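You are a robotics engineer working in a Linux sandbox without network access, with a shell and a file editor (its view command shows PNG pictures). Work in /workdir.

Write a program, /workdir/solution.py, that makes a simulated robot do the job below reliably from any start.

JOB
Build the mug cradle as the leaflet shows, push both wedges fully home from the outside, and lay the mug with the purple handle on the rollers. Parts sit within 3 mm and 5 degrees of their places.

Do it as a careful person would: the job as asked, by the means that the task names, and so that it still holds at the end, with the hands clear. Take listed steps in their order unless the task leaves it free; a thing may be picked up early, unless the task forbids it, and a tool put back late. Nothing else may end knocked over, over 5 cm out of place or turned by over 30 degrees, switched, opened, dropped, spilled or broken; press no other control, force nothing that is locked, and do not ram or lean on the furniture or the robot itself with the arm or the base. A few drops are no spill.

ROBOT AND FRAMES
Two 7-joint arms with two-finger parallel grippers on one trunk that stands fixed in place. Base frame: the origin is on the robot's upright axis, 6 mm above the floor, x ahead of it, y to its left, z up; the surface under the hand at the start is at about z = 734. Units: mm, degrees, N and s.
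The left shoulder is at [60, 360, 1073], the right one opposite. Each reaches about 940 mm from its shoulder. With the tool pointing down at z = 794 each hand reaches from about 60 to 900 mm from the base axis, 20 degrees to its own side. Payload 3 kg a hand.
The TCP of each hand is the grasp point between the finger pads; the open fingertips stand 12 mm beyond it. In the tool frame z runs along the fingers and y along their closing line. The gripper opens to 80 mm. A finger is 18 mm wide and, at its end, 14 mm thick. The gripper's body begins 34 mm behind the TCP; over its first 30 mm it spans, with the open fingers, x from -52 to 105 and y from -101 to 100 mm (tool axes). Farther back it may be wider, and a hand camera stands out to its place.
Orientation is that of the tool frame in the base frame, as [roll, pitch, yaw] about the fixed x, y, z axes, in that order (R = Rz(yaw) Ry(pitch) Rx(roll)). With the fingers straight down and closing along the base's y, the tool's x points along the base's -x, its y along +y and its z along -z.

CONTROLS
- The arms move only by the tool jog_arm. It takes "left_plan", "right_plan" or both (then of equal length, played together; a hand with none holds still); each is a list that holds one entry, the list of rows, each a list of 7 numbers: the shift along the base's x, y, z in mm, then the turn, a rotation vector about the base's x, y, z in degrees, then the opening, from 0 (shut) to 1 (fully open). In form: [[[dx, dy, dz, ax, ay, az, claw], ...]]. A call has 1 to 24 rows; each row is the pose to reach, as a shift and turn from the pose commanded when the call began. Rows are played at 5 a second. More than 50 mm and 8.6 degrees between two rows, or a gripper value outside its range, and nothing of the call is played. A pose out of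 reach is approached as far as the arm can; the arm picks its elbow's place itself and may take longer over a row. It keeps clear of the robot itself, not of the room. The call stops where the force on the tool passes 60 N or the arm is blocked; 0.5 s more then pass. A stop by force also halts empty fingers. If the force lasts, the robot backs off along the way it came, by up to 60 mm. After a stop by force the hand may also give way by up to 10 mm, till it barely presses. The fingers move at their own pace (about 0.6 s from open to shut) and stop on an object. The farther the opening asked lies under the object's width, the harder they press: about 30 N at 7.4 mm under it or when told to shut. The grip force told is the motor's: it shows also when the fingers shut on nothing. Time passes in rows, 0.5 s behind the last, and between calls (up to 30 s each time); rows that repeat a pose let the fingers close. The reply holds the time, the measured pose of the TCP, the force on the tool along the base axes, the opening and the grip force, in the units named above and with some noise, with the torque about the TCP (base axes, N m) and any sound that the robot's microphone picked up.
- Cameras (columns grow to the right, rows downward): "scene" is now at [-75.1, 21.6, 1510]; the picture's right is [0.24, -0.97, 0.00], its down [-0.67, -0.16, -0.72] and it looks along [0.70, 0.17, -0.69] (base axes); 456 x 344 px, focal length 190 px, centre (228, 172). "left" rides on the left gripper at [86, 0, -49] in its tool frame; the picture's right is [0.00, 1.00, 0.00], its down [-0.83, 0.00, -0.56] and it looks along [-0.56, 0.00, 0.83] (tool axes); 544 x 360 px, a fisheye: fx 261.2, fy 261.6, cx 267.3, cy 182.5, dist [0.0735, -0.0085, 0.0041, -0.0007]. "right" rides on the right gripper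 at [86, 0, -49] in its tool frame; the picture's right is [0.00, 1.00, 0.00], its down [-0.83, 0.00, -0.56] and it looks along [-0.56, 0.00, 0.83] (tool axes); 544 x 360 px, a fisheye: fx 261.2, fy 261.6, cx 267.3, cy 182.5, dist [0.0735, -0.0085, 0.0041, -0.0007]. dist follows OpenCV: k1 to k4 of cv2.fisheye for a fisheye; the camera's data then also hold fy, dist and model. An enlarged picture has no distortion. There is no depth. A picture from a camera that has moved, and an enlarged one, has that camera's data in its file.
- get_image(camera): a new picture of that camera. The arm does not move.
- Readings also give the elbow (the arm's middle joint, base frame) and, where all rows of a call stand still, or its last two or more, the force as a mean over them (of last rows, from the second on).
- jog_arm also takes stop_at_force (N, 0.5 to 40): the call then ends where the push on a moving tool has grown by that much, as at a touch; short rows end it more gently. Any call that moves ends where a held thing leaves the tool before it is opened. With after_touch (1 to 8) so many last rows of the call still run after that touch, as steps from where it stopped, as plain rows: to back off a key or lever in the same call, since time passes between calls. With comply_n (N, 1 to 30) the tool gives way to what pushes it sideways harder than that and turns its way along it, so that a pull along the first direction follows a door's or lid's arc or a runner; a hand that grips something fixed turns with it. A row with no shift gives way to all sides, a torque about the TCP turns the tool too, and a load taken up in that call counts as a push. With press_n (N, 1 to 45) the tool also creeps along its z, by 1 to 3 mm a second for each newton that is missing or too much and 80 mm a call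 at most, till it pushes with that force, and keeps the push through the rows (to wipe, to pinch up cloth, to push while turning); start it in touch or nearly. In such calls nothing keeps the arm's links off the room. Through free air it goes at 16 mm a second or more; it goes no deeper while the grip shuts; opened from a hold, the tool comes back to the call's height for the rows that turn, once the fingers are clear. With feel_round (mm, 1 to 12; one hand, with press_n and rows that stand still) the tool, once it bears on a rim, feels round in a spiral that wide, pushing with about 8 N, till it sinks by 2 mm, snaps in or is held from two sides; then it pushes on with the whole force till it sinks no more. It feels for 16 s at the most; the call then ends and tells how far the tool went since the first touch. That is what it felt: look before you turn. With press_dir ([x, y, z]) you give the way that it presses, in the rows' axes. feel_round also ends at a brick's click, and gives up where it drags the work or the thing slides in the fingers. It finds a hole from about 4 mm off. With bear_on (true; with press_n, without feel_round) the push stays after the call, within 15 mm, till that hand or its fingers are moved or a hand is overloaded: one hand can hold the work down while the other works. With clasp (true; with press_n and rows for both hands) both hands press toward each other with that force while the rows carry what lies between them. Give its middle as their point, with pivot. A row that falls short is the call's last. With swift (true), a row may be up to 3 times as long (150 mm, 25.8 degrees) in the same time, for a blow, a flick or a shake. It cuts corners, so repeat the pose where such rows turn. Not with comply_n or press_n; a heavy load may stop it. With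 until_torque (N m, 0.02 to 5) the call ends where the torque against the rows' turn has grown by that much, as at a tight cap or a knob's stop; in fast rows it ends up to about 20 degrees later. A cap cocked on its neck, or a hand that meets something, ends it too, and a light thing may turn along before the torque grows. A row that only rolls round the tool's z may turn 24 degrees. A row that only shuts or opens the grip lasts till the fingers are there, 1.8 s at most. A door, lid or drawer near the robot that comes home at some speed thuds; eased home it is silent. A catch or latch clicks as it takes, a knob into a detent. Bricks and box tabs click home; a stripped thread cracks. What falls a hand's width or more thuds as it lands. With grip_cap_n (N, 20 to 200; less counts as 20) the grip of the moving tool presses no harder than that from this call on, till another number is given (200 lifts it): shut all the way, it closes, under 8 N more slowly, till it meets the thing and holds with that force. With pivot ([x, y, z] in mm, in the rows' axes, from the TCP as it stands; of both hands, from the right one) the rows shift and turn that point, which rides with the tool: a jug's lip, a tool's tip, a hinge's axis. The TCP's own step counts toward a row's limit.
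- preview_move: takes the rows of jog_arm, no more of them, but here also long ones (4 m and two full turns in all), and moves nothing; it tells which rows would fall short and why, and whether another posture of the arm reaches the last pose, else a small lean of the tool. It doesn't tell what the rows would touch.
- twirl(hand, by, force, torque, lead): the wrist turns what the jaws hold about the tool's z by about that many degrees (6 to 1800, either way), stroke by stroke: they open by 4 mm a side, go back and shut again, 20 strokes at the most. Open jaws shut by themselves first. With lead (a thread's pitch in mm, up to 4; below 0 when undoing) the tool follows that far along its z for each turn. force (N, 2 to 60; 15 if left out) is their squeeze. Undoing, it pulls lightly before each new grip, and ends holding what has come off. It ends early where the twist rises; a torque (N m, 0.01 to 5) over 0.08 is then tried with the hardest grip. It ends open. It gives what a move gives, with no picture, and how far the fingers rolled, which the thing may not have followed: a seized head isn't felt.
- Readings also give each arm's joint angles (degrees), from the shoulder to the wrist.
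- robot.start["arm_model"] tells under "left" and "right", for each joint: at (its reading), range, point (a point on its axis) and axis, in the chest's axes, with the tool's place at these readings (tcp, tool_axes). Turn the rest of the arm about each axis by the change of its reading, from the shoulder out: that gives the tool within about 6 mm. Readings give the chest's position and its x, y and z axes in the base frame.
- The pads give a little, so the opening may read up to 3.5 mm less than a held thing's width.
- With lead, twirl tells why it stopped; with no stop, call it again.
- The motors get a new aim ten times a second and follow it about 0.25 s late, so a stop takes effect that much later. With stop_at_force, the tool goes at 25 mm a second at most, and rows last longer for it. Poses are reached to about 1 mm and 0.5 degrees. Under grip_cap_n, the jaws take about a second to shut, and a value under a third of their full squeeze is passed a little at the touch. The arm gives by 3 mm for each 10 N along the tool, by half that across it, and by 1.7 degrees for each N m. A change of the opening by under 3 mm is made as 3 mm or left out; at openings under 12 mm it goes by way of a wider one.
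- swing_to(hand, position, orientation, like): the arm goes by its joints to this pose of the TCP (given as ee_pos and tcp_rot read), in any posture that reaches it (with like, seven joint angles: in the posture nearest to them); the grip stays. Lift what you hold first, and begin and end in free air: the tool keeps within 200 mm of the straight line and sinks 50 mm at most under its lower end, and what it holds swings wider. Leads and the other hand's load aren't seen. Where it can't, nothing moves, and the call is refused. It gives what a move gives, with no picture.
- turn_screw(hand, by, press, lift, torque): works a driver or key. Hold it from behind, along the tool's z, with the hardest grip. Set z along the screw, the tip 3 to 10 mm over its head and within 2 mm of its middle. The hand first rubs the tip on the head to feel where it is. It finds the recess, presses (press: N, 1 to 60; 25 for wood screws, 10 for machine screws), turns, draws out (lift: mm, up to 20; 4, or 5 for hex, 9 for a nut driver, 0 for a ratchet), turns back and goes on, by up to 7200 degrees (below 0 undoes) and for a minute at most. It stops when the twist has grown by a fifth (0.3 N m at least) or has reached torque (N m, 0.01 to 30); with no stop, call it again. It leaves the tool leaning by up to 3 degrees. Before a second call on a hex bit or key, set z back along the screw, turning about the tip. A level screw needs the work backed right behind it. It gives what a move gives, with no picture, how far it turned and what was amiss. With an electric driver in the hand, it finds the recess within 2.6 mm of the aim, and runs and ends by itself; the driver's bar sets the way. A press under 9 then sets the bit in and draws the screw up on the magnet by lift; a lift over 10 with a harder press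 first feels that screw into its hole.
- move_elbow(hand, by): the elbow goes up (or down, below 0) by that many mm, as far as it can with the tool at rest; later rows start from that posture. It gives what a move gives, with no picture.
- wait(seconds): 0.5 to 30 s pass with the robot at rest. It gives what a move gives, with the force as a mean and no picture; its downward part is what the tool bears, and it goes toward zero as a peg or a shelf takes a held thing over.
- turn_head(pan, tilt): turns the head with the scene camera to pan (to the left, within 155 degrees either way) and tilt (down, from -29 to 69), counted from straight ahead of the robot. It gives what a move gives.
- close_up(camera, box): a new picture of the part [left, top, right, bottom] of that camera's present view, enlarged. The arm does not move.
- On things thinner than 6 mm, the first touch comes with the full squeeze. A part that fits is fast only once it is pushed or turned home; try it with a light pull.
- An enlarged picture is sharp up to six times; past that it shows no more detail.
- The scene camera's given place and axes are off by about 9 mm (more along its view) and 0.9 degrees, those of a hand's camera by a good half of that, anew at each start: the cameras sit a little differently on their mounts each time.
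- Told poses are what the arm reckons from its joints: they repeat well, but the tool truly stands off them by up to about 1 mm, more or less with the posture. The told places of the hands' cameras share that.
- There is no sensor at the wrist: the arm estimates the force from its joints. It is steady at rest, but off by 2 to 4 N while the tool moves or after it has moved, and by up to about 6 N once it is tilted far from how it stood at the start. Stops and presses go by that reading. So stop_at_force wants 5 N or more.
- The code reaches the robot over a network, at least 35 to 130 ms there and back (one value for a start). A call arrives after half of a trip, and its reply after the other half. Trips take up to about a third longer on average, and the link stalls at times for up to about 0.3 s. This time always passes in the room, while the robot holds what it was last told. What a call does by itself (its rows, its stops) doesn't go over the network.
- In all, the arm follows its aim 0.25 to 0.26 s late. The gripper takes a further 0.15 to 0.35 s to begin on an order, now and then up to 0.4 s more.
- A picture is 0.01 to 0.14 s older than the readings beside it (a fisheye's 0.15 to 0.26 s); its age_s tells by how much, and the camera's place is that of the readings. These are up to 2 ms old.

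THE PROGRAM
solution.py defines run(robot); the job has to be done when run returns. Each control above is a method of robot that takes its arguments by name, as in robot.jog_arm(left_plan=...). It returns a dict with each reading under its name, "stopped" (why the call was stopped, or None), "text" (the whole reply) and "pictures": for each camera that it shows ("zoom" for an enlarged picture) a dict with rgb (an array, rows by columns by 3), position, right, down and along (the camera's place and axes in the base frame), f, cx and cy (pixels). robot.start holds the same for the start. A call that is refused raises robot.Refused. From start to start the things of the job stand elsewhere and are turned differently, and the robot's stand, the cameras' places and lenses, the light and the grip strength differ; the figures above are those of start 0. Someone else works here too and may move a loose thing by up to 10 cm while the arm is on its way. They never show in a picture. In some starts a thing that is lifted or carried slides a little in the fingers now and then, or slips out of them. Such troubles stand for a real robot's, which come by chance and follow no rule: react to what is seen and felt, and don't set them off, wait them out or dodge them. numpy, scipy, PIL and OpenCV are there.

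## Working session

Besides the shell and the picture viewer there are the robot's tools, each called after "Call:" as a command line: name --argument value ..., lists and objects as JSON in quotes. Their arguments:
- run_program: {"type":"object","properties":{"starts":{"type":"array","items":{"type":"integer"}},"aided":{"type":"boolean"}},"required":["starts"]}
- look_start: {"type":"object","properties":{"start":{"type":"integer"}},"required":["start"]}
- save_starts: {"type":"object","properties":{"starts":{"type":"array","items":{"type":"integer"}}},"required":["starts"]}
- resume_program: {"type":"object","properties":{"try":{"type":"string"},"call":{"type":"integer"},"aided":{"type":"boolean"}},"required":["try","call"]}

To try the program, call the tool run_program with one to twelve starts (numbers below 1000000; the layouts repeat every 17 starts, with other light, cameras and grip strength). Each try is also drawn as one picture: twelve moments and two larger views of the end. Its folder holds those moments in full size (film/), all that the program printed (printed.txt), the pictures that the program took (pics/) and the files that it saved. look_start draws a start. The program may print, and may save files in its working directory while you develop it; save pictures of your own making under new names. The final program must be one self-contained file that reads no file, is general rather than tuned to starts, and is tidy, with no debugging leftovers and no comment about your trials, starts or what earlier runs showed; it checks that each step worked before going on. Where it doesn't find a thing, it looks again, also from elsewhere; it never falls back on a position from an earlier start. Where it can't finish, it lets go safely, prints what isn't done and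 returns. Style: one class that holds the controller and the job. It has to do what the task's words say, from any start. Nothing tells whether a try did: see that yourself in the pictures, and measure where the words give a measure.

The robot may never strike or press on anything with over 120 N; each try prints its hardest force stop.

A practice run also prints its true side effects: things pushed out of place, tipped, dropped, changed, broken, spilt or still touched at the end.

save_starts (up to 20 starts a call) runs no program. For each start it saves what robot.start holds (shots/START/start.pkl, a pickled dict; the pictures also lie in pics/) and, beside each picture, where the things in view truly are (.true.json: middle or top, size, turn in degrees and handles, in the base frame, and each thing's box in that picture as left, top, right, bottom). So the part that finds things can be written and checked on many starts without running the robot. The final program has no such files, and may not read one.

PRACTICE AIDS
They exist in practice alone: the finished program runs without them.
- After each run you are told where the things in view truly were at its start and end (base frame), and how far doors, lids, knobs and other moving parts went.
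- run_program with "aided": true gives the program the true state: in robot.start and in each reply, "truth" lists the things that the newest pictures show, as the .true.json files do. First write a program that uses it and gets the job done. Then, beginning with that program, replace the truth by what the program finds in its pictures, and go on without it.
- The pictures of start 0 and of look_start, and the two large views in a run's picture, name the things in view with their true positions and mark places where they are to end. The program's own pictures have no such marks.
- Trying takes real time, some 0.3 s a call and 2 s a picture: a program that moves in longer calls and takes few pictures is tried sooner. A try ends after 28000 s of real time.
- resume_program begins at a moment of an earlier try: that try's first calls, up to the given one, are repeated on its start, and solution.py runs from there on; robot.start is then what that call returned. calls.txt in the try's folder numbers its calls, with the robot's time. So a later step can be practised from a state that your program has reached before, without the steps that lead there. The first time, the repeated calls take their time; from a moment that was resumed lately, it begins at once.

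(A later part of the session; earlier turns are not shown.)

```bash
cd /workdir && cat src/d_*.py src/e_*.py
```

```text
# ---------------------------------------------------------------- the arms

SIDE = {"left": 1, "right": -1}
OTHER = {"left": "right", "right": "left"}
DOWN = frame_of(-X, Y, -Z)
HAND, FINGERS = hand_shape(), {side: finger_shape(side) for side in (1, -1)}
HAND_CLOUD, FINGER_CLOUD = cloud(HAND, 14), cloud(FINGERS[1], 5)
WRIST_CLOUD = np.concatenate([np.c_[circle(24) * np.sin(a), np.full(24, -np.cos(a))] * 85 for a in (0.2, 0.6, 1, 1.4)])
HAND_BALLS = [(0, 70, -70, 52), (0, -70, -70, 52), (0, 0, -70, 60), (0, 35, -10, 32), (0, -35, -10, 32),
              (88, 0, -68, 36), (0, 0, -140, 60), (0, 0, -215, 65), (0, 0, -270, 55)]  # x, y, z, radius
PARK_POSTURE = [-17, -27, 0, 150, 0, 57, -50]
CHART_CORNER, CHART_CELL = np.array([240.0, -750.0]), 1.5


def tool_pose(point, yaw=0.0, tilt=0.0, roll=0.0):
    """The tool pointing down, its camera toward -x; `tilt` swings the fingertips toward x."""
    return shift(*point) @ turn(z=yaw) @ turn(y=-tilt) @ turn(x=roll) @ DOWN


def shoulder(hand):
    return np.array([60.0, 360.0 * SIDE[hand], 1073.0])


def wrapped(hand, twist):
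    """A twist against the line from the shoulder, counted the way round that the last joint can turn."""
    return SIDE[hand] * ((SIDE[hand] * twist + 225) % 360 - 225)


def wrist(hand, poses):
    """For tool poses: where the wrist is when it trails toward the shoulder, and the last joint's twist."""
    flange = poses[..., :3, 3] - 207 * poses[..., :3, 2]
    aside = unit(np.einsum("...ij,...i->...j", poses[..., :3, :2], shoulder(hand) - flange))
    twist = wrapped(hand, np.degrees(np.arctan2(aside[..., 1], aside[..., 0])))
    return flange + 88 * np.einsum("...ij,...j->...i", poses[..., :3, :2], aside), twist


def hand_screens(pose, opening):
    return [(HAND, pose, 1.0)] + [(FINGERS[side], pose @ shift(y=side * opening / 2), 1.0) for side in FINGERS]


def strain(hand, poses):
    """How awkward tool poses are for an arm; infinite where it cannot take them."""
    place, twist = wrist(hand, poses)
    arm, twist = place - shoulder(hand), SIDE[hand] * twist
    lean = np.degrees(np.arccos(np.clip(-poses[..., 2, 2], -1, 1)))
    forearm = 12 + 2.75 * np.sqrt(np.maximum(719 - norm(arm), 0))
    bend = np.degrees(np.arccos((unit(arm) * poses[..., :3, 2]).sum(-1).clip(-1, 1))) - forearm
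    able = (norm(arm) < 716) & (lean < 62) & (bend > -15) & (twist > 0.6 * lean - 190) & (twist < 105 - 0.2 * lean)
    stretch = np.interp(norm(arm), [690, 709, 716], [0, 1, 5])
    return np.where(able, (lean / 45) ** 2 + ((twist + 40) / 130) ** 2 + stretch, np.inf)


def route(hand, begin, end, pace):
    """Poses up to `pace` mm apart that lead straight to `end`, turning the way round that the wrist can."""
    def terms(pose):
        swing = unit(np.cross(-Z, pose[:3, 2])) * angle(-Z, pose[:3, 2])
        bearing = heading(pose[:3, 3] - shoulder(hand))
        return np.r_[pose[:3, 3], swing, bearing + wrapped(hand, heading(-(turn(*-swing) @ pose)[:3, 0]) - bearing)]
    way = terms(end) - terms(begin)
    count = int(max(norm(way[:3]) / pace, (norm(way[3:6]) + abs(way[6])) / 8)) + 1
    return [shift(*t[:3]) @ turn(*t[3:6]) @ turn(z=t[6]) @ DOWN
            for t in np.linspace(terms(begin), terms(end), count + 1)[1:]]


def arm_gap(hand, poses, other_poses):
    """The least room between a hand with its forearm and the other hand with its, over all these poses."""
    def balls(arm, tools):
        tools = np.array(tools)
        joint = wrist(arm, tools)[0]
        back = unit(shoulder(arm) + 250 * Z - joint)
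        middles = [tools[:, :3] @ [*ball[:3], 1] for ball in HAND_BALLS] + [joint + back * d for d in (0, 110, 220)]
        return np.concatenate(middles), np.repeat([ball[3] for ball in HAND_BALLS] + [105, 105, 85], len(tools))
    (first, first_radii), (second, second_radii) = balls(hand, poses), balls(OTHER[hand], other_poses)
    return (norm(first[:, None] - second) - first_radii[:, None] - second_radii).min()


def ground_of(things, table):
    """Height charts of the things on the table: `fine` with 2 mm of room round them, `wide` with 10 mm."""
    chart = np.full((640, 1000), table, np.float32)
    faces = [face for t in things
             for face in apply(t.pose, t.solid.triangles[t.solid.facing @ t.pose[2, :3] > 0.1] * t.scale)]
    for face in sorted(faces, key=lambda corners: corners[:, 2].max()):
        corners = np.int32((face[:, 1::-1] - CHART_CORNER[::-1]) / CHART_CELL * 16)
        cv2.fillConvexPoly(chart, corners, max(table, float(face[:, 2].max())), shift=4)
    return SimpleNamespace(fine=cv2.dilate(chart, cv2.getStructuringElement(cv2.MORPH_CROSS, (3, 3))),
                           wide=cv2.dilate(chart, cv2.getStructuringElement(cv2.MORPH_ELLIPSE, (13, 13))))


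def height_at(chart, points):
    cells = np.int32((points[:, :2] - CHART_CORNER) / CHART_CELL + 0.5)
    return chart.take(np.ravel_multi_index(cells.T, chart.shape, mode="clip"))


def above(chart, points):
    return (points[:, 2] - height_at(chart, points)).min()


def finger_cloud(pose, opening):
    finger = FINGER_CLOUD + [0, opening / 2, 0]
    return apply(pose, np.concatenate([finger, finger * [1, -1, 1]]))


def headroom(ground, hand, pose, opening):
    """How far a hand may sink from a pose before it comes too near to anything."""
    return min(above(ground.fine, finger_cloud(pose, opening)) - 0.4,
               above(ground.wide, np.concatenate([apply(pose, HAND_CLOUD), WRIST_CLOUD + wrist(hand, pose)[0]])) - 3.5)


# ---------------------------------------------------------------- the kit

def pinches(point, across, toward, width, depth, swings, cost=0.0):
    """Grips that close along `across` on a point of a thing. The fingers come along `toward`, swung about
    their closing line by each of `swings`, and their foremost corner goes `depth` past the point."""
    grips = []
    for swing, way in grid(swings, [1, -1]):
        sine, cosine = np.sin(np.radians(abs(swing))), np.cos(np.radians(swing))
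        inset = np.interp(abs(swing), [0, 30], [8.75, min(0.7 * depth, 8.75)])
        on_pad = np.array([(inset - 8.75) * np.sign(swing) * way, 0, 12 - (depth - inset * sine) / cosine])
        axes = frame_of(np.cross(across * way, toward), across * way, toward)
        grips.append(SimpleNamespace(pose=shift(*point) @ turn(*across * swing) @ axes @ shift(*-on_pad),
                                     width=width, cost=cost + (swing / 45) ** 2))
    return grips


def lowest_point(part, grip):
    """How low the open fingers go to take a part with a grip."""
    return finger_cloud(part.pose @ grip.pose, grip.width + SLACK_TO_TAKE)[:, 2].min()


def make_base():
    return make_thing("base", base_shape(), yaws=span(42, 3), spread=48, grain=4.0,
                      leeway=np.array([20, 20, 20, 0.05, 0.05, 5]))


def make_rack(k):
    """The slotted block with both cheeks standing in it."""
    block, places = box(-58.5, 58.5, -48.75, 48.75, 0, 16), [(0.7, y, 17.9) for y in (29, -29)]
    cheeks = [placed(cheek_shape(), shift(*place)) for place in places]
    return make_thing("slotted block", joined(block, *cheeks), k, solid=block, places=np.array(places) * k,
                      yaws=span(40, 4), colour_height=35, spread=60, leeway=np.array([10, 10, 1, 0.3, 0.3, 5]))


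def make_cheek(k):
    grips = [grip for swing in span(45, 15) for grip in pinches(
        [POST_X * k, 0, (87 + abs(swing) / 4.5) * k], Y, -Z, 2 * CHEEK_HALF * k, 13, [swing])]
    for side in (1, -1):
        grips += pinches([POST_X * k, 0, 58 * k], X, side * Y, 29.2 * k, 3, [-50, -40, -26, 0, 26, 40, 50], 2)
    return make_thing("cheek", cheek_shape(), k, grips=grips, spread=110, least_score=0.55,
                      stances=[turn(x=lean) for lean in (*span(90, 30), 11, -11)],
                      lays=[(turn(), 0), (turn(x=90), 1), (turn(x=-90), 1)])


def make_roller(k):
    shape = joined(rod_shape(ROLLER_RADIUS, ROLLER_HALF), painted(rod_shape(AXLE_RADIUS, AXLE_HALF), WHITE))
    grips = [grip for along, roll in grid([*span(30, 10), 46, -46], span(12, 12)) for grip in pinches(
        [along, 0, 0], apply(turn(x=roll), Y), apply(turn(x=roll), -Z), 2 * ROLLER_RADIUS * k,
        5.5 - 0.12 * abs(roll), [*span(45, 15), 8, -8], (along / 30) ** 2 + abs(roll) / 6)]
    return make_thing("roller", shape, k, grips=grips, lays=[(turn(), 0)], yaws=np.arange(-90, 90, 6),
                      colour=BLACK, spread=33)


def make_rest(k):
    grips = [grip for along in (*span(25, 25), 45, -45, 85, -85) for grip in pinches(
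        [0, along, REST_THICK / 2 * k], X, -Z, 41 * k, 2.5, span(20, 10), abs(along) / 25)]
    return make_thing("hand rest", rest_shape(), k, grips=grips, lays=[(turn(), 0)], yaws=np.arange(-90, 90, 3),
                      stances=[turn(x=lean) for lean in (0, 20, -20)], colour=GREEN,
                      spread=30)


def make_wedge(k):
    grips = [grip for x, cost in ((-7.5, 0), (-12.5, 0.2), (-15.5, 1)) for grip in pinches(
        [x * k, 0, 14 * k], Y, -Z, TONGUE * k, 6.5, span(30, 15), cost)]
    for side in (1, -1):
        grips += pinches([-6.75 * k, 0, 18.5 * k], X, side * Y, 13.5 * k, 2.6,
                         -side * np.array([0, 20, 26, 33, 40, 45, 50]), 1)
        grips += pinches([-6.75 * k, 2.5 * side, 15 * k], X, -Z, 13.5 * k, 4.5, span(30, 15), 1.5)
    leans = [turn(y=y) @ turn(x=x) for x in (0, 90, -90) for y in (0, 28, -28)]
    return make_thing("wedge", wedge_shape(), k, grips=grips, yaws=np.arange(0, 360, 15),
                      stances=leans + [turn(x=x) for x in (60, -60, 120, -120)] + [turn(y=-90), turn(y=150)],
                      lays=[(turn(x=lean), (lean / 10) ** 2) for lean in span(18, 6)], colour=RED,
                      colour_height=5, spread=12, grain=1.5, least_score=0.73,
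                      leeway=np.array([10, 10, 10, 20, 20, 20.0]))


def make_mug(k):
    rim = [grip for out in circle(12)[2:-1] for grip in pinches(
        [*out * 38.2 * k, 84 * k], np.r_[out, 0], -Z, 5, 12, span(45, 15))]
    handle = [grip for lean in span(24, 8) for grip in pinches(
        [76.5 * k, 0, 45 * k], apply(turn(z=lean), Y), apply(turn(z=lean), -X), 13 * k, 15,
        [20, 0, -20, -35, -45, -55], 0.5 + (lean / 16) ** 2)]
    closing = [0] * len(rim) + [grip.pose[1, 1] for grip in handle]
    return make_thing("mug", mug_shape(), k, grips=rim + handle, regrips=np.outer(closing, closing) > 0,
                      lays=[(turn(), 0)], yaws=np.arange(0, 360, 10),
                      stances=[turn(), *(turn(x=roll) @ turn(y=-90) for roll in span(115, 23))],
                      colour=PURPLE, colour_height=70, spread=54, heavy=True)


def tipping(part, pose, goal):
    """The poses in which a heavy part tips over on the spot, just clear of what it stood on,
    until the side is up that is up in the goal."""
    up = pose[:3, :3] @ goal[2, :3]
    if not part.heavy or angle(up, Z) < 30:
        return []
    spot = shift(*centre(part, pose)[:2], world_cloud(part, pose)[:, 2].min() + TIPPING_GAP)
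    return [spot @ resting(part, turn(*unit(np.cross(up, Z)) * share * angle(up, Z)) @ pose)
            for share in np.linspace(0, 1, 19)]


def is_borne(ground, part, pose):
    """Whether there is level ground under the middle of a part that has been tipped over."""
    under = height_at(ground.fine, centre(part, pose) + np.c_[circle(12) * 20, np.zeros(12)])
    return world_cloud(part, pose)[:, 2].min() - under.min() < TIPPING_GAP + 2
```

```bash
cd /workdir && cat src/f_*.py
```

```text
# ---------------------------------------------------------------- the controller and the job

class Setback(Exception):
    """A step did not work out."""


class CradleBuilder:
    def __init__(self, robot):
        self.robot, self.state = robot, robot.start
        self.aim = {hand: self.tool(hand) for hand in SIDE}
        self.jaws = dict.fromkeys(SIDE, 80.0)
        self.cameras = {}
        for hand in SIDE:
            camera = SimpleNamespace(name=hand, error=np.zeros(6), leeway=np.array([5, 5, 6, 0.6, 0.6, 0.6]),
                                     shake=np.array([0.4, 0.4, 0.4, 0.04, 0.04, 0.04]))
            camera.whole_view = make_view(robot.start["pictures"][hand], camera)
            camera.mount = inverse(self.tool(hand)) @ camera.whole_view.told
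            self.cameras[hand] = camera
        self.level = TABLE_LEVEL + BOARD_THICK
        self.base = self.board = None
        self.things, self.seats, self.overviews = [], [], []

    # ------------------------------------------------------------ moving

    def tool(self, hand):
        axes = Rotation.from_euler("xyz", self.state[hand + "_tcp_rot"], degrees=True).as_matrix()
        return frame_of(*axes.T, self.state[hand + "_ee_pos"])

    def known(self):
        return [thing for thing in self.things if thing.pose is not None]

    def load(self, hand):
        return next((thing for thing in self.things if thing.holder == hand), None)

    def pose_of(self, thing):
        return self.tool(thing.holder) @ thing.pose if thing.holder else thing.pose

    def ground(self, *without, seat=None):
        """Height charts of what is on the table: as it is now, or as it will be when it is a seat's turn."""
        earlier = list(takewhile(lambda s: s is not seat, self.open_seats())) if seat else []
        samples, gone = {thing.name: thing for thing in self.things}, {s.kind for s in earlier}
        staying = [t for t in self.known()
                   if not t.holder and (t.seat or t.name not in gone) and all(t is not w for w in without)]
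        return ground_of(staying + [copy_of(samples[s.kind], pose=s.place()) for s in earlier],
                         self.level - BOARD_THICK)

    def play(self, hand, poses, **options):
        """Sends a hand through the poses in one call; tells whether it arrived."""
        begin = self.aim[hand]
        rows = [np.r_[pose[:3, 3] - begin[:3, 3], turn_of(pose @ inverse(begin)), self.jaws[hand] / 80].tolist()
                for pose in poses]
        try:
            self.state = self.robot.jog_arm(**{hand + "_plan": [rows]}, **options)
        except self.robot.Refused as refusal:
            raise Setback(f"a move of the {hand} hand was refused: {refusal}") from refusal
        if not self.state["stopped"] and not is_near(poses[-1], self.tool(hand)):
            self.state = self.robot.wait(seconds=1.5)
        arrived = not self.state["stopped"] and is_near(poses[-1], self.tool(hand))
        self.aim[hand] = displaced(poses[-1], offset(poses[-1], self.tool(hand)) * (0.3 if arrived else 1))
        for part in self.things:
            if part.holder and self.state[part.holder + "_opening"] < max(part.grip.width - 5, 2):
                self.lose(part)
                raise Setback(f"the {part.name} has slipped out of the fingers")
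        return arrived

    def move(self, hand, end, pace=45, **options):
        for _ in range(4):
            poses = route(hand, self.aim[hand], end, pace)
            if len(poses) < 24:
                return self.play(hand, [*poses, end], **options)
            if not self.play(hand, poses[:20], **options) and self.state["stopped"]:
                break
        return False

    def set_jaws(self, hand, opening):
        self.jaws[hand] = opening
        self.play(hand, [self.aim[hand]] * 3)

    def fly(self, hand, end, make_room=True):
        """Takes a hand, with what it holds, up, over everything and down to a pose."""
        ground, load, path = self.ground(), self.load(hand), [self.aim[hand], *route(hand, self.aim[hand], end, 12)]
        level = max(pose[2, 3] + 18 - min(headroom(ground, hand, pose, self.state[hand + "_opening"]),
                                          above(ground.wide, world_cloud(load, pose @ load.pose)) if load else np.inf)
                    for pose in path)
        up, over = (shift(z=max(0, level - pose[2, 3])) @ pose for pose in (self.aim[hand], end))
        if make_room and arm_gap(hand, [up, *route(hand, up, over, 25), end], [self.aim[OTHER[hand]]]) < 10:
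            self.park(OTHER[hand])
        arrived = True
        for stop in (up, over, end):
            if norm(offset(self.aim[hand], stop)) > 1.5:
                arrived = self.move(hand, stop, 25 if load else 45)
                if self.state["stopped"]:
                    raise Setback(f"the {hand} hand was stopped on its way")
        return arrived

    def travel(self, hand, end, make_room=True):
        """Flies a hand to a pose. An empty one whose arm has wound itself up comes again by way of its park."""
        arrived = self.fly(hand, end, make_room)
        if not self.load(hand) and abs(self.state[hand + "_joint angles"][2]) > (75 if arrived else 35):
            self.park(hand)
            arrived = self.fly(hand, end, make_room)
        return arrived

    def park(self, hand):
        """Takes a hand out of the way, and sets its elbow upright. A loaded hand stays over the board."""
        if self.load(hand):
            spot = apply(self.board.pose, [-120, 300 * SIDE[hand], 170])
            self.fly(hand, frame_of(*self.aim[hand][:3, :3].T, spot), make_room=False)
            return
        self.fly(hand, tool_pose([420, 500 * SIDE[hand], self.level + 280], -30 * SIDE[hand]), make_room=False)
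        if abs(self.state[hand + "_joint angles"][2]) > 8:
            with suppress(self.robot.Refused):
                self.state = self.robot.swing_to(hand=hand, position=self.state[hand + "_ee_pos"],
                                                 orientation=self.state[hand + "_tcp_rot"], like=PARK_POSTURE)
                self.aim[hand] = self.tool(hand)

    # ------------------------------------------------------------ looking

    def picture(self, hand, box=None):
        reply = self.robot.close_up(camera=hand, box=box) if box else self.robot.get_image(camera=hand)
        view = make_view(reply["pictures"]["zoom" if box else hand], self.cameras[hand])
        view.tools = {arm: self.tool(arm) for arm in SIDE}
        view.screens = [s for arm in SIDE for s in hand_screens(view.tools[arm], self.state[arm + "_opening"])]
        return view

    def zoom(self, hand, point, radius):
        """An enlarged picture of what lies within `radius` of a point."""
        view = self.cameras[hand].whole_view
        view.told = self.tool(hand) @ self.cameras[hand].mount
        middle = np.clip(project(view, point), 20, view.size - 20)
        half = radius * view.focal[0] / norm(point - view.told[:3, 3])
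        corners = np.clip([middle - half, middle + half], 0, view.size)
        return self.picture(hand, np.int32(corners).ravel().tolist())

    def face(self, hand, points, azimuth, elevation, distance, clear_of=None):
        """Brings a hand's camera to a free place near the one asked for, from which the points can be seen.
        The azimuth counts from the robot's front toward the hand's own side. The other hand makes room,
        unless `clear_of` lists poses that it is to take."""
        options = grid(azimuth + span(75, 15), [18, 26, 35, 45, 55, 65, 78],
                       distance * np.array([0.8, 1, 1.2, 1.45, 1.75]))
        eyes = points.mean(0) + [d * apply(turn(z=-SIDE[hand] * a) @ turn(y=e), -X) for a, e, d in options]
        poses = np.array([tool_pose(place, -SIDE[hand] * a, 58 - e) @ shift(*-self.cameras[hand].mount[:3, 3])
                          for place, (a, e, _) in zip(eyes, options)])
        costs = np.abs(options - [azimuth, elevation, distance]) @ [1 / 25, 1 / 15, 1 / 70] + strain(hand, poses) / 4
        screens = [(t.shape, t.pose, t.scale) for t in self.known() if not t.holder]
        screens += hand_screens(clear_of[0], self.state[OTHER[hand] + "_opening"]) if clear_of else []
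        ground, best = self.ground(), (np.inf, None)
        for i in np.argsort(costs):
            if costs[i] >= best[0]:
                break
            if (poses[i][2, 3] > self.level + 150 and headroom(ground, hand, poses[i], 80) > 20
                    and (not clear_of or arm_gap(hand, [poses[i]], clear_of) > 20)):
                best = min(best, (costs[i] + 8 * hidden(eyes[i], points, screens).mean(), i))
        if best[1] is None:
            raise Setback(f"the {hand} hand has no place to look from")
        self.jaws[hand] = 80.0
        self.travel(hand, poses[best[1]], make_room=not clear_of)

    def look_round(self, spot, radius, swing=0):
        """Views of a spot by the nearer of the free hands: one from above and two from the sides."""
        hand = min((arm for arm in SIDE if not self.load(arm)), key=lambda arm: norm(spot - shoulder(arm)))
        ahead, views = swing - SIDE[hand] * heading(spot - shoulder(hand)), []
        for azimuth, elevation in ((0, 78), (-35, 45), (45, 45)):
            self.face(hand, spot + np.c_[circle(8) * min(radius / 3, 40), np.zeros(8)], ahead + azimuth, elevation,
                      max(270, 1.6 * radius))
            views.append(self.zoom(hand, spot, radius))
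        return views

    def overlook(self, turn_number):
        """Whole pictures of the table from both hands; each turn looks from other places."""
        x, y, yaw = [(610, 230, 0), (660, 300, 55), (560, 190, -15)][turn_number % 3]
        for hand in sorted(SIDE, key=lambda arm: SIDE[arm] * self.aim[arm][1, 3]):
            if not self.load(hand):
                self.jaws[hand] = 80.0
                self.travel(hand, tool_pose([x, y * SIDE[hand], self.level + 320], -yaw * SIDE[hand], -4))
                self.overviews.append(self.picture(hand))

    def examine(self, thing, spot, swing=0):
        """Searches for the thing round a spot from close by; tells whether it is there."""
        views = self.look_round(spot, thing.radius + thing.spread + 8, swing)
        best = search(views, thing, spot, self.ground(), self.known())
        if best.score > thing.least_score:
            thing.pose = self.settled(thing, best.pose)
        return thing.pose is not None

    def settled(self, thing, pose):
        """The pose set down on the board or the table if it all but rests there; a roller's z is turned up."""
        if thing.name == "roller":
            pose = pose @ turn(x=heading([pose[2, 2], -pose[2, 1]]))
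        gaps = self.level - np.array([0, BOARD_THICK]) + (resting(thing, pose) - pose)[2, 3]
        return shift(z=gaps[np.abs(gaps) < 2.5].sum()) @ pose

    def find(self, thing):
        """Looks for a thing where it last was, then all over the table, and again from other places."""
        for turn_number, swing in enumerate((0, 25, -25)):
            if thing.last_seen is not None and self.examine(thing, thing.last_seen, swing):
                return
            if turn_number or not self.overviews:
                self.overlook(turn_number)
            for spot in patches(self.overviews, thing, self.ground(), self.known(), 2 + turn_number):
                if self.examine(thing, spot, swing):
                    return
        raise Setback(f"the {thing.name} is nowhere to be seen")

    # ------------------------------------------------------------ taking stock

    def centre_camera(self, hand):
        """Measures where a hand's camera sits from the finger pads that it sees; returns views and pads."""
        views = [self.picture(hand, [left, 240, left + 120, 360]) for left in (70, 345)]
        pads = [make_thing("pad", pad_shape(side), pose=shift(y=side * self.state[hand + "_opening"] / 2),
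                           holder=hand, leeway=np.array([0.05, 0.15, 0.05, 0.02, 0.02, 0.02])) for side in FINGERS]
        for view in views:
            view.screens = []
        tries = []
        for error in sorted(grid(*[span(5, 5)] * 3), key=norm):
            self.cameras[hand].error = np.r_[error, 0, 0, 0]
            fitted = [copy_of(pad) for pad in pads]
            fit(views, fitted, reaches=(8, 5, 3, 1.5, 0.8, 0.4), calibrate=True)
            tries.append((min(pad.support for pad in fitted), self.cameras[hand].error))
            if tries[-1][0] > 0.8:
                break
        self.cameras[hand].error = max(tries, key=lambda entry: entry[0])[1]
        return views, pads

    def calibrate(self, hand, base, pad_views, pads):
        """Fits a hand's camera, the base and the kit's size to new views; returns the base and the views."""
        views, camera, tries = [], self.cameras[hand], []
        for place in ((-5, 65, 380), (80, 50, 310), (25, 38, 330)):
            self.face(hand, base.pose[None, :3, 3], *place)
            views.append(self.zoom(hand, base.pose[:3, 3], 150))
            if place[1] > 45:
                self.overviews.append(self.picture(hand))
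        error = camera.error
        for guess in guesses(views, base, base.pose[:3, 3], self.level + span(24, 4), 4):
            camera.error = error
            fit(views + pad_views, [guess, *pads], reaches=(9, 7, 5, 3, 1.5, 0.8), calibrate=True, rescale=True)
            tries.append((guess, camera.error))
        base, camera.error = max(tries, key=lambda entry: entry[0].support)
        return base, views

    def find_base(self):
        spots = grid(np.mean(WORK_AREA[0]) + span(180, 90), span(360, 90))
        for turn_number in range(3):
            self.overlook(turn_number)
            (left_views, left_pads), (right_views, right_pads) = (self.centre_camera(hand) for hand in SIDE)
            base = make_base()
            base = max((guesses(self.overviews[-2:], base, spot, self.level + span(16, 8), 1)[0] for spot in spots),
                       key=lambda guess: guess.score)
            base, from_left = self.calibrate("left", base, left_views, left_pads)
            base, from_right = self.calibrate("right", base, right_views, right_pads)
            fit(from_left + from_right + left_views + right_views, [base, *left_pads, *right_pads],
                calibrate=True, rescale=True)
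            if base.support > 0.65:
                return base
        raise Setback("the cradle's base is nowhere to be seen")

    def board_reach(self, outward, distances, places):
        """How far the board reaches from the base's middle: to where its grey gives way to the table's wood."""
        flat = distances[:, None, None] * outward + places[:, None] * np.abs(np.cross(outward, Z))
        points = apply(self.base.pose, flat - BASE_HEIGHT * self.base.scale * Z)
        steps = []
        for view in self.overviews:
            pixels = project(view, points)
            warmth = np.log(read_at(view.rgb, pixels) + 4) @ [0.6, 0.4, -1]
            steps.append(np.median(np.gradient(warmth, axis=0) * within(view, pixels), axis=1))
        return distances[np.convolve(np.sum(steps, 0), np.hanning(7), "same").argmax()]

    def take_stock(self):
        self.base = self.find_base()
        k, pose = self.base.scale, self.base.pose
        self.level = pose[2, 3] - BASE_HEIGHT * k
        front = self.board_reach(-X, np.arange(170.0, 240), span(300, 10))
        left, right = (self.board_reach(way, np.arange(330.0, 450), span(110, 10) - 60) for way in (Y, -Y))
        self.board = make_thing("board", painted(box(-front, 125, -right, left, -BOARD_THICK, 0), WHITE),
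                                pose=pose @ shift(z=-BASE_HEIGHT * k), front=-front)
        leaflet = make_thing("leaflet", painted(box(165, 400, -350, 350, 0, 260), WHITE), pose=self.board.pose)
        self.things = [self.base, self.board, leaflet]
        rack, cheeks = make_rack(k), [make_cheek(k), make_cheek(k)]
        self.find(rack)
        for cheek, place in zip(cheeks, rack.places):
            cheek.pose = rack.pose @ shift(*place)
        self.things += [make_thing(rack.name, rack.solid, k, pose=rack.pose), *cheeks]
        for make in (make_mug, make_rest, make_roller, make_roller, make_wedge, make_wedge):
            self.things.append(make(k))
        self.find_missing()

    def find_missing(self, needed=None):
        """Looks for all that is missing. Parts that are not needed yet may come to light later."""
        for thing in self.things:
            if thing.pose is None:
                with suppress(*[Setback] * (thing.name != needed)):
                    self.find(thing)
```

```bash
cd /workdir && sed -n 1,290p src/g_*.py
```

```text
    # ------------------------------------------------------------ the places of the parts

    def list_seats(self):
        """The leaflet's steps. A part comes in from `way` (in the base's axes), is lined up `entry` before
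        its place and let go `short` of it, and is watched by the other hand from `post`."""
        k, cheek_seats = self.base.scale, []

        def on_cheek(side, x, y, z):
            slot = cheek_seats[side > 0]
            return (slot.part.pose if slot.part else slot.place()) @ shift(x * k, y * k, z * k)

        def between_cheeks(x, z):
            left, right = (on_cheek(side, x, 0, z)[:3, 3] for side in (1, -1))
            return shift(*(left + right) / 2) @ turn(z=heading(left - right) - 90)

        def seat(name, kind, place, entry, post, variants=((turn(), 0),), short=-0.4, way=Z):
            return SimpleNamespace(name=name, kind=kind, place=place, way=way, entry=entry * k, short=short,
                                   post=post, variants=variants, part=None)

        sides = (("right", -1), ("left", 1))
        axle = NOTCH_FLOOR + AXLE_RADIUS
        mug_axis = axle + np.sqrt((MUG_RADIUS + ROLLER_RADIUS) ** 2 - NOTCH_X ** 2)
        rolls = [(turn(z=yaw) @ turn(x=roll), abs(roll) / 30) for yaw, roll in grid([0, 180], span(36, 4.5))]
        cheek_seats += [seat(name + " cheek", "cheek", lambda s=s: self.base.pose @ shift(SLOT_X * k, s * SLOT_Y * k),
                             19, (85, 26, 330)) for name, s in sides]
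        return [
            *cheek_seats,
            *(seat(name + " roller", "roller", lambda s=s: between_cheeks(s * NOTCH_X, axle) @ turn(z=90), 21,
                   (35, 35, 330), rolls, short=7) for name, s in (("rear", 1), ("front", -1))),
            seat("hand rest", "hand rest", lambda: between_cheeks(POST_X, POST_TOP) @ shift(z=(LEDGE - POST_TOP) * k),
                 33, (55, 26, 350), [(turn(), 0), (turn(z=180), 0)]),
            *(seat(name + " wedge", "wedge",
                   lambda s=s: on_cheek(s, POST_X, s * CHEEK_HALF, EYELET_Z - TONGUE / 2) @ turn(z=-90 * s),
                   28, (20, 18, 260), short=11, way=s * Y) for name, s in sides),
            seat("mug", "mug", lambda: between_cheeks(0, mug_axis) @ frame_of(Z, -X, -Y, [0, MUG_HEIGHT * k / 2, 0]),
                 16, (65, 35, 350))]

    def way_in(self, seat, variant, distance):
        """A part's pose at a distance before its place."""
        return shift(*self.base.pose[:3, :3] @ seat.way * distance) @ seat.place() @ variant

    def nearest_place(self, part, seat, pose, short=0.0):
        pose = self.settled(part, pose)
        places = [self.way_in(seat, variant, short) for variant, _ in seat.variants]
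        return pose, min(places, key=lambda place: norm(offset(place, pose)[3:]))

    def off_seat(self, part, seat, pose, short=0.0):
        """By how many mm and degrees a part in this pose misses its place."""
        pose, goal = self.nearest_place(part, seat, pose, short)
        return norm(centre(part, pose) - centre(part, goal)), norm(offset(goal, pose)[3:])

    # ------------------------------------------------------------ planning

    def grip_costs(self, ground, hand, part, poses, costs, taking):
        """Adds to `costs` what it takes to hold the part in all these poses with each grip."""
        grips = np.array([grip.pose for grip in part.grips])
        tools = [pose @ grips for pose in poses]
        tools.append(tools[0] @ shift(z=-HOVER) if taking else shift(z=25) @ tools[0])
        costs = costs + strain(hand, np.array(tools)).mean(0)
        for i in np.flatnonzero(np.isfinite(costs)):
            opening = part.grips[i].width + (SLACK_TO_TAKE if taking else SLACK_TO_LEAVE)
            if any(headroom(ground, hand, tool[i], opening) < 0 for tool in tools):
                costs[i] = np.inf
        return costs

    def free_places(self, part):
        """Poses in which the part might be laid on the board before the cradle, and what speaks against each."""
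        spots = grid(np.linspace(self.board.front + 22, -110, 4), span(280, 40), np.arange(0, 360, 30))
        lays = [(resting(part, lay), cost) for lay, cost in part.lays]
        frames = np.array([self.board.pose @ shift(x, y) @ turn(z=yaw) for x, y, yaw in spots])
        return (np.concatenate([frames @ lay for lay, _ in lays]),
                np.concatenate([np.abs(spots[:, 1]) / 1000 + cost for _, cost in lays]))

    def has_room(self, ground, part, pose):
        points = world_cloud(part, pose)
        foot = apply(inverse(self.board.pose), points[points[:, 2] < self.level + 3])
        return above(ground.wide, points) > -0.5 and foot[:, 0].min(initial=0) > self.board.front + 6

    def take_costs(self, ground, part):
        own = np.array([grip.cost for grip in part.grips])
        return {hand: self.grip_costs(ground, hand, part, [part.pose], own, True) for hand in SIDE}

    def can_take(self, ground, part):
        return np.isfinite(list(self.take_costs(ground, part).values())).any()

    def plan(self, part, seat, away_from=None):
        """The best way to take the part toward its seat: with one grip all the way, or else to a place
        on the board, if possible one from which one grip will do. With `away_from` it has to be such
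        a place, well away from that point."""
        now, then = self.ground(part), self.ground(part, seat=seat)
        own, grips = (np.array([getattr(grip, key) for grip in part.grips]) for key in ("cost", "pose"))
        ways = [([self.way_in(seat, variant, distance) for distance in (seat.entry, seat.short + 2)], cost)
                for variant, cost in seat.variants]
        give = {hand: np.array([self.grip_costs(then, hand, part, way, own + cost, False) for way, cost in ways])
                for hand in SIDE}
        take, best_give = self.take_costs(now, part), {hand: give[hand].min(0) for hand in SIDE}
        changes = np.where(np.eye(len(own)), 0, np.where(part.regrips, REGRIP + own[:, None], np.inf))

        def direct(pose):
            tips = tipping(part, pose, seat.place())[3::3]
            if any(above(then.fine, world_cloud(part, tip)) < 0 for tip in tips):
                return SimpleNamespace(cost=np.inf)
            onward = {hand: np.where(changes > 0, np.inf, best_give[hand]) for hand in SIDE}
            if tips and is_borne(then, part, tips[-1]):
                onward = {hand: changes + self.grip_costs(then, hand, part, tips[-1:], best_give[hand], False)
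                          for hand in SIDE}
            plan = self.cheapest(then, part, [pose, *tips], {hand: onward[hand].min(1) for hand in SIDE}, True)
            last = onward[plan.hand][plan.index].argmin()
            return copy_of(plan, place=None, last_grip=part.grips[last],
                           variant=seat.variants[give[plan.hand][:, last].argmin()][0])

        def least(costs):
            totals = [strain(hand, places[:, None] @ grips[np.isfinite(c)]) + c[np.isfinite(c)]
                      for hand, c in costs.items()]
            return np.concatenate(totals, 1).min(1, initial=np.inf)

        best = direct(part.pose) if away_from is None else SimpleNamespace(cost=np.inf)
        if best.cost > DETOUR:
            places, extra = self.free_places(part)
            extra += np.where(norm(places[:, :3, 3] - part.pose[:3, 3]) < 50, 2, 0)
            if away_from is not None:
                extra += np.where(norm(places[:, :3, 3] - away_from) < 150, np.inf, 0)
            ahead = least({hand: (changes + best_give[hand]).min(1) for hand in SIDE})
            bounds = DETOUR + extra + least(take) + np.minimum(ahead, DEAD_END)
            for i in np.argsort(bounds)[:1500]:
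                if bounds[i] >= best.cost - 0.3:
                    break
                if self.has_room(now, part, places[i]) and self.has_room(then, part, places[i]):
                    plan = self.cheapest(now, part, [places[i]], take, False)
                    if np.isfinite(plan.cost):
                        amiss = [direct(shift(3, 3 * way) @ places[i] @ turn(z=2 * way)).cost for way in (1, -1)]
                        plan.cost += DETOUR + extra[i] + min(max(amiss), DEAD_END)
                        best = min(best, plan, key=lambda option: option.cost)
        return best

    def lies_on_base(self, part):
        points = apply(inverse(self.base.pose), world_cloud(part, part.pose)) / part.scale
        return (np.abs(points[:, :2]) < np.subtract(BASE_HALF, 6)).all(1).any()

    def plans(self, seat, wanted):
        """Lists of plans, the most pressing first: for parts that the growing cradle would shut in,
        for the wanted parts, and for parts that stand in the way of those."""
        last, loose = {s.kind: s for s in self.open_seats()}, self.loose_parts()

        def onward(part):
            if part.name == seat.kind:
                return self.plan(part, seat)
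            return self.plan(part, last[part.name], away_from=self.base.pose[:3, 3])

        if not self.lies_on_base(wanted[0]):
            yield [onward(part) for part in loose if not self.can_take(self.ground(part, seat=last[part.name]), part)]
        yield [onward(part) for part in wanted]
        yield [self.plan(other, last[other.name], part.pose[:3, 3]) for part in wanted for other in loose
               if other is not part and self.can_take(self.ground(part, other), part)]

    def plan_drag(self, part):
        """The hand, its pose with the shut fingertips on the part, and the shift that draws the part into the open."""
        ground, top, points = self.ground(part), ground_of([part], 0), world_cloud(part, part.pose)
        spot = points[norm(points - points.mean(0) - 30 * Z).argmin()]
        options = [SimpleNamespace(part=part, cost=np.inf)]
        for way in np.c_[circle(16), np.zeros(16)] * DRAG:
            path = [points + share * way for share in np.linspace(0, 1, 5)]
            caught = [np.mean(p[:, 2] < height_at(ground.fine, p) - 2) for p in path]
            x, y, _ = apply(inverse(self.board.pose), spot + way)
            if max(caught) > caught[0] + 0.02 or (x < self.board.front + 10 and way[0] < 0):
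                continue
            cost = np.hypot(x + 140, y / 4) / DRAG + 20 * caught[-1] + np.random.random()
            cost += 3 * (not self.can_take(ground, copy_of(part, pose=shift(*way) @ part.pose)))
            for hand, yaw, lead in product(SIDE, range(0, 360, 30), (-0.2, 0, 0.2)):
                tool = tool_pose(spot + lead * way * (0.5 + 0.5 * abs(np.sin(np.radians(yaw)))), heading(way) + yaw)
                tool = shift(z=-above(top.fine, finger_cloud(tool, 0))) @ tool
                ends = np.array([shift(z=-2) @ tool, shift(*way[:2], -2) @ tool])
                if min(headroom(ground, hand, end, 0) for end in ends) > 0:
                    options.append(SimpleNamespace(part=part, hand=hand, tool=tool, way=way,
                                                   cost=cost + lead + strain(hand, ends).max() / 4))
        return min(options, key=lambda option: option.cost)

    def cheapest(self, ground, part, poses, costs, taking):
        """The hand and grip that hold the part in these poses at the least cost, counting those given."""
        totals = {hand: self.grip_costs(ground, hand, part, poses, costs[hand], taking) for hand in costs}
        hand = min(totals, key=lambda arm: totals[arm].min())
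        index = totals[hand].argmin()
        return SimpleNamespace(part=part, hand=hand, index=index, grip=part.grips[index], place=poses[0],
                               cost=totals[hand][index])

    # ------------------------------------------------------------ handling

    def recheck(self, hand, part):
        """Looks at the part from the hand that hovers over it, and finds it anew if it has moved."""
        view, seen = self.zoom(hand, centre(part, part.pose), part.radius + 12), copy_of(part, leeway=np.full(6, 2.0))
        others = [thing for thing in self.known() if thing is not part]
        fit([view], [seen], others)
        moved = centre(part, seen.pose) - centre(part, part.pose)
        if seen.support < 0.55 or norm(moved) > 5 or norm(offset(part.pose, seen.pose)[3:]) > 5:
            self.lose(part)
            raise Setback(f"the {part.name} is no longer where it was")
        sight = centre(part, seen.pose) - eye(view)[:3, 3]
        part.pose = shift(*-sight * moved[2] / sight[2]) @ seen.pose

    def lose(self, part):
        """Forgets a part's pose, but not where to look for it first."""
        part.last_seen = centre(part, self.pose_of(part))
        part.pose = part.holder = None
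        part.last_seen[2] = height_at(self.ground().fine, part.last_seen[None])[0] + part.colour_height
        self.overviews = []

    def take(self, hand, part, grip):
        self.jaws[hand] = grip.width + SLACK_TO_TAKE
        if not self.travel(hand, part.pose @ grip.pose @ shift(z=-HOVER)):
            grip.cost += 3
            raise Setback(f"the {hand} hand does not get to the {part.name}")
        self.recheck(hand, part)
        target = part.pose @ grip.pose
        self.move(hand, target @ shift(z=-28))
        if not self.move(hand, target, stop_at_force=8):
            if norm(offset(target, self.tool(hand))[:3]) > 2.5:
                for other in part.grips:
                    other.cost += 3 * (lowest_point(part, other) < lowest_point(part, grip) + 1) + 3 * (other is grip)
                self.move(hand, target @ shift(z=-HOVER))
                self.lose(part)
                raise Setback(f"the fingers do not get round the {part.name}")
            self.move(hand, shift(z=1) @ self.aim[hand])
        self.set_jaws(hand, 0)
        part.pose, part.holder, part.grip, self.overviews = inverse(grip.pose), hand, grip, []
        if abs(self.state[hand + "_opening"] - grip.width) > 4:
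            self.let_go(part)
            self.lose(part)
            raise Setback(f"the fingers did not close on the {part.name}")
        if not part.heavy:
            self.move(hand, shift(z=30) @ self.aim[hand], 12)
            self.watch_held(part, [hand])

    def let_go(self, part):
        hand = part.holder
        part.pose, part.holder = self.tool(hand) @ part.pose, None
        self.set_jaws(hand, min(80.0, self.state[hand + "_opening"] + SLACK_TO_LEAVE))
        self.move(hand, shift(z=45) @ self.aim[hand], 15)

    def carry(self, part, pose):
        if not self.travel(part.holder, pose @ inverse(part.pose)):
            part.grip.cost += 3
            raise Setback(f"the {part.holder} hand does not get there")

    def ease(self, part, pose, **options):
        """Moves the held part slowly and straight to a pose."""
        return self.move(part.holder, pose @ inverse(part.pose), 8, **options)

    def fit_held(self, views, part):
        """Measures how the part sits in the fingers; it can slide and turn between them."""
        closing, tool = np.abs(part.pose[1, :3]), views[0].tools[part.holder]
        others = [thing for thing in self.known() if thing is not part]

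        def fitted(pose, reach):
            held = copy_of(part, pose=pose, leeway=np.r_[5 - 4.5 * closing, 1 + 9 * closing] + 4 * part.heavy)
            fit(views, [held], others, (reach, 0.6 * reach, 1.2, 0.6))
            judge(views, held, others)
            return held

        options = [fitted(part.pose, 2), fitted(part.pose, 6)]
        if max(option.support for option in options) < 0.8:
            reach, poses = span(20, part.grain), [tool @ turn(y=swing) @ part.pose for swing in span(48, 4)]
            options += [fitted(inverse(tool) @ guess.pose, 3)
                        for guess in likeliest(views, part, poses, grid(reach, [0], reach) @ tool[:3, :3].T, 3)]
        best = max(options, key=lambda option: option.score)
        if best.support < 0.5:
            raise Setback(f"the {part.name} cannot be made out in the fingers")
        part.pose = best.pose

    def watch_held(self, part, hands):
        """Looks whether the part has slid in the fingers, as far as these hands' cameras show it."""
        with suppress(Setback):
            self.fit_held([self.zoom(hand, centre(part, self.pose_of(part)), part.radius + 20) for hand in hands], part)

    def cradle(self):
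        """The base with the parts that are on it, as one thing."""
        members = [self.base, *(seat.part for seat in self.seats if seat.part)]
        frames = [inverse(self.base.pose) @ thing.pose for thing in members]
        shapes = [placed(t.shape, frame_of(*f[:3, :3].T, f[:3, 3] / t.scale)) for t, f in zip(members, frames)]
        return copy_of(self.base, shape=joined(*shapes), members=members, frames=frames,
                       leeway=np.array([5, 5, 0.02, 0.01, 0.01, 3]))

    def fit_cradle(self, views, *held):
        """Measures the base, the parts on it and a held part anew: the base stands loose, and the parts have play."""
        cradle, others = self.cradle(), [thing for thing in self.known()[1:] if not thing.seat]
        options = [copy_of(cradle), copy_of(cradle)]
        for option, reach in zip(options, (3, 10)):
            fit(views, [option], others, (reach, 0.5 * reach, 1.5, 0.8))
        cradle = max(options, key=lambda option: option.support)
        if cradle.support < 0.45:
            raise Setback("the cradle is no longer as it was")
```

```bash
cd /workdir && sed -n 291,600p src/g_*.py
```

```text
        self.base.pose, fitted = cradle.pose, [copy_of(cradle, shape=self.base.shape)]
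        for part, frame in zip(cradle.members[1:], cradle.frames[1:]):
            part.pose, place = self.nearest_place(part, part.seat, cradle.pose @ frame)
            fitted.append(copy_of(part, anchor=place, leeway=np.array([0.3, 0.3, 0.2, 0.4, 0.4, 0.4])))
        for part in held:
            self.fit_held(views, part)
            fitted.append(copy_of(part, leeway=np.full(6, 0.5)))
        fit(views, fitted, [thing for thing in others if not thing.holder], (2, 1.2, 0.8, 0.5))
        for thing, seen in zip([*cradle.members, *held], fitted):
            thing.pose, thing.support = seen.pose, seen.support

    def put_down(self, part, place):
        hand = part.holder
        self.carry(part, shift(z=25) @ place)
        self.watch_held(part, [hand])
        tool = self.aim[hand]
        sink = min(world_cloud(part, tool @ part.pose)[:, 2].min() - self.level,
                   headroom(self.ground(), hand, tool, part.grip.width))
        self.move(hand, shift(z=-sink) @ tool, stop_at_force=6)
        self.let_go(part)
        self.lose(part)

    def measure(self, part):
        """Looks at a part on or near the cradle from both hands; returns its pose."""
        views = [self.zoom(hand, centre(part, self.pose_of(part)), part.radius + 38) for hand in SIDE]
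        self.fit_cradle(views, *[part] * bool(part.holder))
        return self.pose_of(part)

    def enter(self, part, seat, variant):
        """Lines the held part up and leads it in; backs out again if it does not get there."""
        for _ in range(3):
            self.ease(part, self.way_in(seat, variant, seat.entry))
            if norm(offset(self.measure(part), self.way_in(seat, variant, seat.entry))) < 2:
                break
        self.ease(part, self.way_in(seat, variant, seat.entry - 2.5))
        before = self.aim[part.holder]
        self.ease(part, self.way_in(seat, variant, seat.short), stop_at_force=7)
        try:
            miss, twist = self.off_seat(part, seat, self.measure(part), seat.short)
        except Setback:
            miss = twist = np.inf
        if miss > 2 or twist > 4:
            self.move(part.holder, shift(*self.base.pose[:3, :3] @ seat.way * 6) @ before, 8)
        return miss <= 2 and twist <= 4

    def push_home(self, wedge, seat):
        """Pushes a wedge in with one finger while the other one backs the tenon."""
        k, hand_costs = wedge.scale, dict.fromkeys(SIDE, 0.0)
        width = (WEDGE_HEAD + 2 * CHEEK_HALF) * k
        grips = pinches([width / 2 - WEDGE_HEAD * k, 0, 14 * k], X, -Z, width, 4, span(30, 10))
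        plan = self.cheapest(self.ground(wedge), copy_of(wedge, grips=grips), [seat.place()], hand_costs, True)
        if np.isinf(plan.cost):
            raise Setback("no hand gets to it to push it home")
        target = seat.place() @ plan.grip.pose
        self.jaws[plan.hand] = width + 40
        self.travel(plan.hand, shift(z=25) @ target)
        if self.move(plan.hand, target, stop_at_force=6):
            self.set_jaws(plan.hand, 0)
            wedge.pose = self.way_in(seat, turn(), max(self.state[plan.hand + "_opening"] - width, 0))
            self.set_jaws(plan.hand, width + 40)
        self.move(plan.hand, shift(z=45) @ target, 15)

    def drag(self, plan):
        """Draws a part that no grip gets at into the open, with the fingertips pressed lightly on it."""
        if np.isinf(plan.cost):
            self.lose(plan.part)
            raise Setback(f"there is no way to take the {plan.part.name}")
        hand = plan.hand
        self.jaws[hand] = 0
        if self.travel(hand, shift(z=10) @ plan.tool):
            self.move(hand, shift(z=-6) @ plan.tool, 4, stop_at_force=5)
            self.move(hand, shift(z=-2) @ self.aim[hand])
            self.move(hand, shift(*plan.way) @ self.aim[hand], 8, stop_at_force=15)
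            self.move(hand, shift(z=30) @ self.aim[hand], 10)
        self.lose(plan.part)

    def regrip(self, part, grip):
        """Lets the lying mug down and swings the hand round its handle, which stays between the fingers."""
        hand, pose = part.holder, shift(z=-TIPPING_GAP) @ self.pose_of(part)
        self.ease(part, pose)
        self.set_jaws(hand, grip.width + SLACK_TO_LEAVE)
        self.move(hand, pose @ grip.pose)
        part.pose, part.grip = inverse(self.tool(hand)) @ pose, grip
        self.set_jaws(hand, 0)

    def approach(self, part, seat, variant):
        """Carries a part over the cradle, and lets it down once the other hand has seen where that stands."""
        watcher = OTHER[part.holder]
        entry, inside, outside = (self.way_in(seat, variant, d) for d in (seat.entry, seat.short, seat.entry + 16))
        over = shift(z=16) @ outside
        self.carry(part, over)
        self.face(watcher, world_cloud(part, entry)[::4], *seat.post,
                  clear_of=[pose @ inverse(part.pose) for pose in (entry, inside, shift(z=45) @ inside, outside, over)])
        self.fit_cradle([self.zoom(watcher, self.base.pose[:3, 3] + 35 * Z, 165)])
        self.watch_held(part, SIDE)
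        self.carry(part, self.way_in(seat, variant, seat.entry + 16))

    def insert(self, plan, seat):
        part, hand, variant = plan.part, plan.hand, plan.variant
        tips = tipping(part, self.pose_of(part), seat.place())
        if tips:
            self.play(hand, [pose @ inverse(part.pose) for pose in tips])
        if plan.last_grip is not part.grip:
            self.regrip(part, plan.last_grip)
        self.approach(part, seat, variant)
        for _ in range(4):
            self.measure(part)
            if self.enter(part, seat, variant):
                break
        else:
            raise Setback("it does not go in")
        self.let_go(part)
        part.pose = shift(z=-seat.short * seat.way[2]) @ part.pose
        self.finish(part, seat)

    def finish(self, part, seat):
        if seat.kind == "wedge":
            self.push_home(part, seat)
        part.seat, seat.part = seat, part
        self.measure(part)
        if not self.holds(seat, 0.5):
            raise Setback("it does not sit in its place")

    def holds(self, seat, least_support):
        """Whether a part, just measured, sits in its place. If not, its step counts as not done."""
        part = seat.part
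        miss, twist = self.off_seat(part, seat, part.pose)
        if part.support < least_support or miss > 2.5 or twist > 4:
            part.seat = seat.part = None
            if part.support < 0.75:
                self.lose(part)
        return seat.part is not None

    def survey(self):
        """Looks the cradle over, wherever it stands now; tells whether all its parts sit in their places.
        The rollers cannot be seen under the mug, but its place tells theirs."""
        for radius, swing in ((165, 0), (260, 0), (165, 25), (260, -25)):
            views = self.look_round(self.base.pose[:3, 3] + 35 * Z, radius, swing)
            cradle, reach = self.cradle(), span(radius - 150, 4)
            found = likeliest(views, cradle, [cradle.pose @ turn(z=yaw) for yaw in span(45, 3)],
                              grid(reach, reach, [0]), 3)
            for guess in [cradle, *found]:
                fit(views, [guess])
            best = max([cradle, *found], key=lambda guess: guess.support)
            if best.support > 0.55:
                for thing, frame in zip(cradle.members, cradle.frames):
                    thing.pose = best.pose @ frame
                self.fit_cradle(views)
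                covered = {"roller"} if self.seats[-1].part else set()
                return all([self.holds(seat, 0.35) for seat in self.seats if seat.part and seat.kind not in covered])
        raise Setback("the cradle cannot be made out")

    def set_aside(self, part):
        """Lays a held part on the nearest free place that its grip allows."""
        hand, ground, pose = part.holder, self.ground(), self.tool(part.holder) @ part.pose
        places, costs = self.free_places(copy_of(part, lays=[*part.lays, (pose, 10)]))
        tools = places @ inverse(part.pose)
        costs += strain(hand, tools) + norm(places[:, :3, 3] - pose[:3, 3]) / 200
        for i in np.argsort(costs)[:np.isfinite(costs).sum()]:
            if (self.has_room(ground, part, places[i])
                    and headroom(ground, hand, tools[i], part.grip.width + SLACK_TO_LEAVE) > -3):
                return self.put_down(part, places[i])
        raise Setback(f"there is no room to lay the {part.name} down")

    # ------------------------------------------------------------ the job

    def advance(self, seat):
        """Takes the next step toward filling a seat."""
        for part in self.things:
            if part.holder and part.plan.seat is seat and part.plan.rounds < 2:
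                return self.carry_out(part.plan)
            if part.holder:
                self.set_aside(part)
        self.find_missing(seat.kind)
        own = [part for part in self.loose_parts() if part.name == seat.kind]
        for part in own:
            miss, twist = self.off_seat(part, seat, part.pose)
            if (miss < 20 and twist < 15) if seat.kind == "wedge" else (miss < 2.5 and twist < 4):
                self.face("left", part.pose[None, :3, 3], *seat.post)
                return self.finish(part, seat)
        wanted = [part for part in self.loose_parts() if self.lies_on_base(part)] or own
        for plans in self.plans(seat, wanted):
            if plans := [plan for plan in plans if np.isfinite(plan.cost)]:
                plan = min(plans, key=lambda p: p.cost + norm(p.part.pose[:3, 3] - seat.place()[:3, 3]) / 200)
                plan.part.plan = copy_of(plan, seat=seat, rounds=0)
                self.take(plan.hand, plan.part, plan.grip)
                return self.carry_out(plan.part.plan)
        return self.drag(min(map(self.plan_drag, wanted), key=lambda plan: plan.cost))

    def carry_out(self, plan):
        plan.rounds += 1
        if plan.place is None:
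            self.insert(plan, plan.seat)
        elif self.has_room(self.ground(), plan.part, plan.place):
            self.put_down(plan.part, plan.place)

    def mount(self, seat):
        """Works on a seat until it is filled, or until an earlier one has come undone."""
        in_order, setbacks = True, []
        for _ in range(16):
            try:
                if not in_order:
                    self.survey()
                    in_order = True
                if seat.part or seat is not self.open_seats()[0]:
                    return
                self.advance(seat)
                if seat.part:
                    return
            except Setback as setback:
                print(f"{seat.name}: {setback}")
                in_order, setbacks = False, [*setbacks, str(setback)]
                if setbacks.count(str(setback)) > 3:
                    break
        raise Setback(f"the {seat.name} could not be put in place")

    def loose_parts(self):
        kinds = {seat.kind for seat in self.open_seats()}
        return [part for part in self.known() if part.name in kinds and not part.seat]

    def open_seats(self):
        return [seat for seat in self.seats if not seat.part]

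    def withdraw(self):
        """Lays down whatever the hands still hold, and takes them clear."""
        for hand in SIDE:
            for _ in range(3):
                with suppress(Setback):
                    if self.load(hand):
                        self.set_aside(self.load(hand))
                    self.park(hand)
                    break

    def build(self):
        try:
            self.take_stock()
            self.seats = self.list_seats()
            for _ in range(2 * len(self.seats)):
                if not self.open_seats() and self.survey():
                    break
                self.mount(self.open_seats()[0])
        except Setback as setback:
            print(setback)
        self.withdraw()
        undone = [seat.name for seat in self.open_seats()] if self.seats else ["all steps"]
        print("Not done: " + ", ".join(undone) if undone else "The cradle is built and the mug lies on it.")


def run(robot):
    CradleBuilder(robot).build()
```

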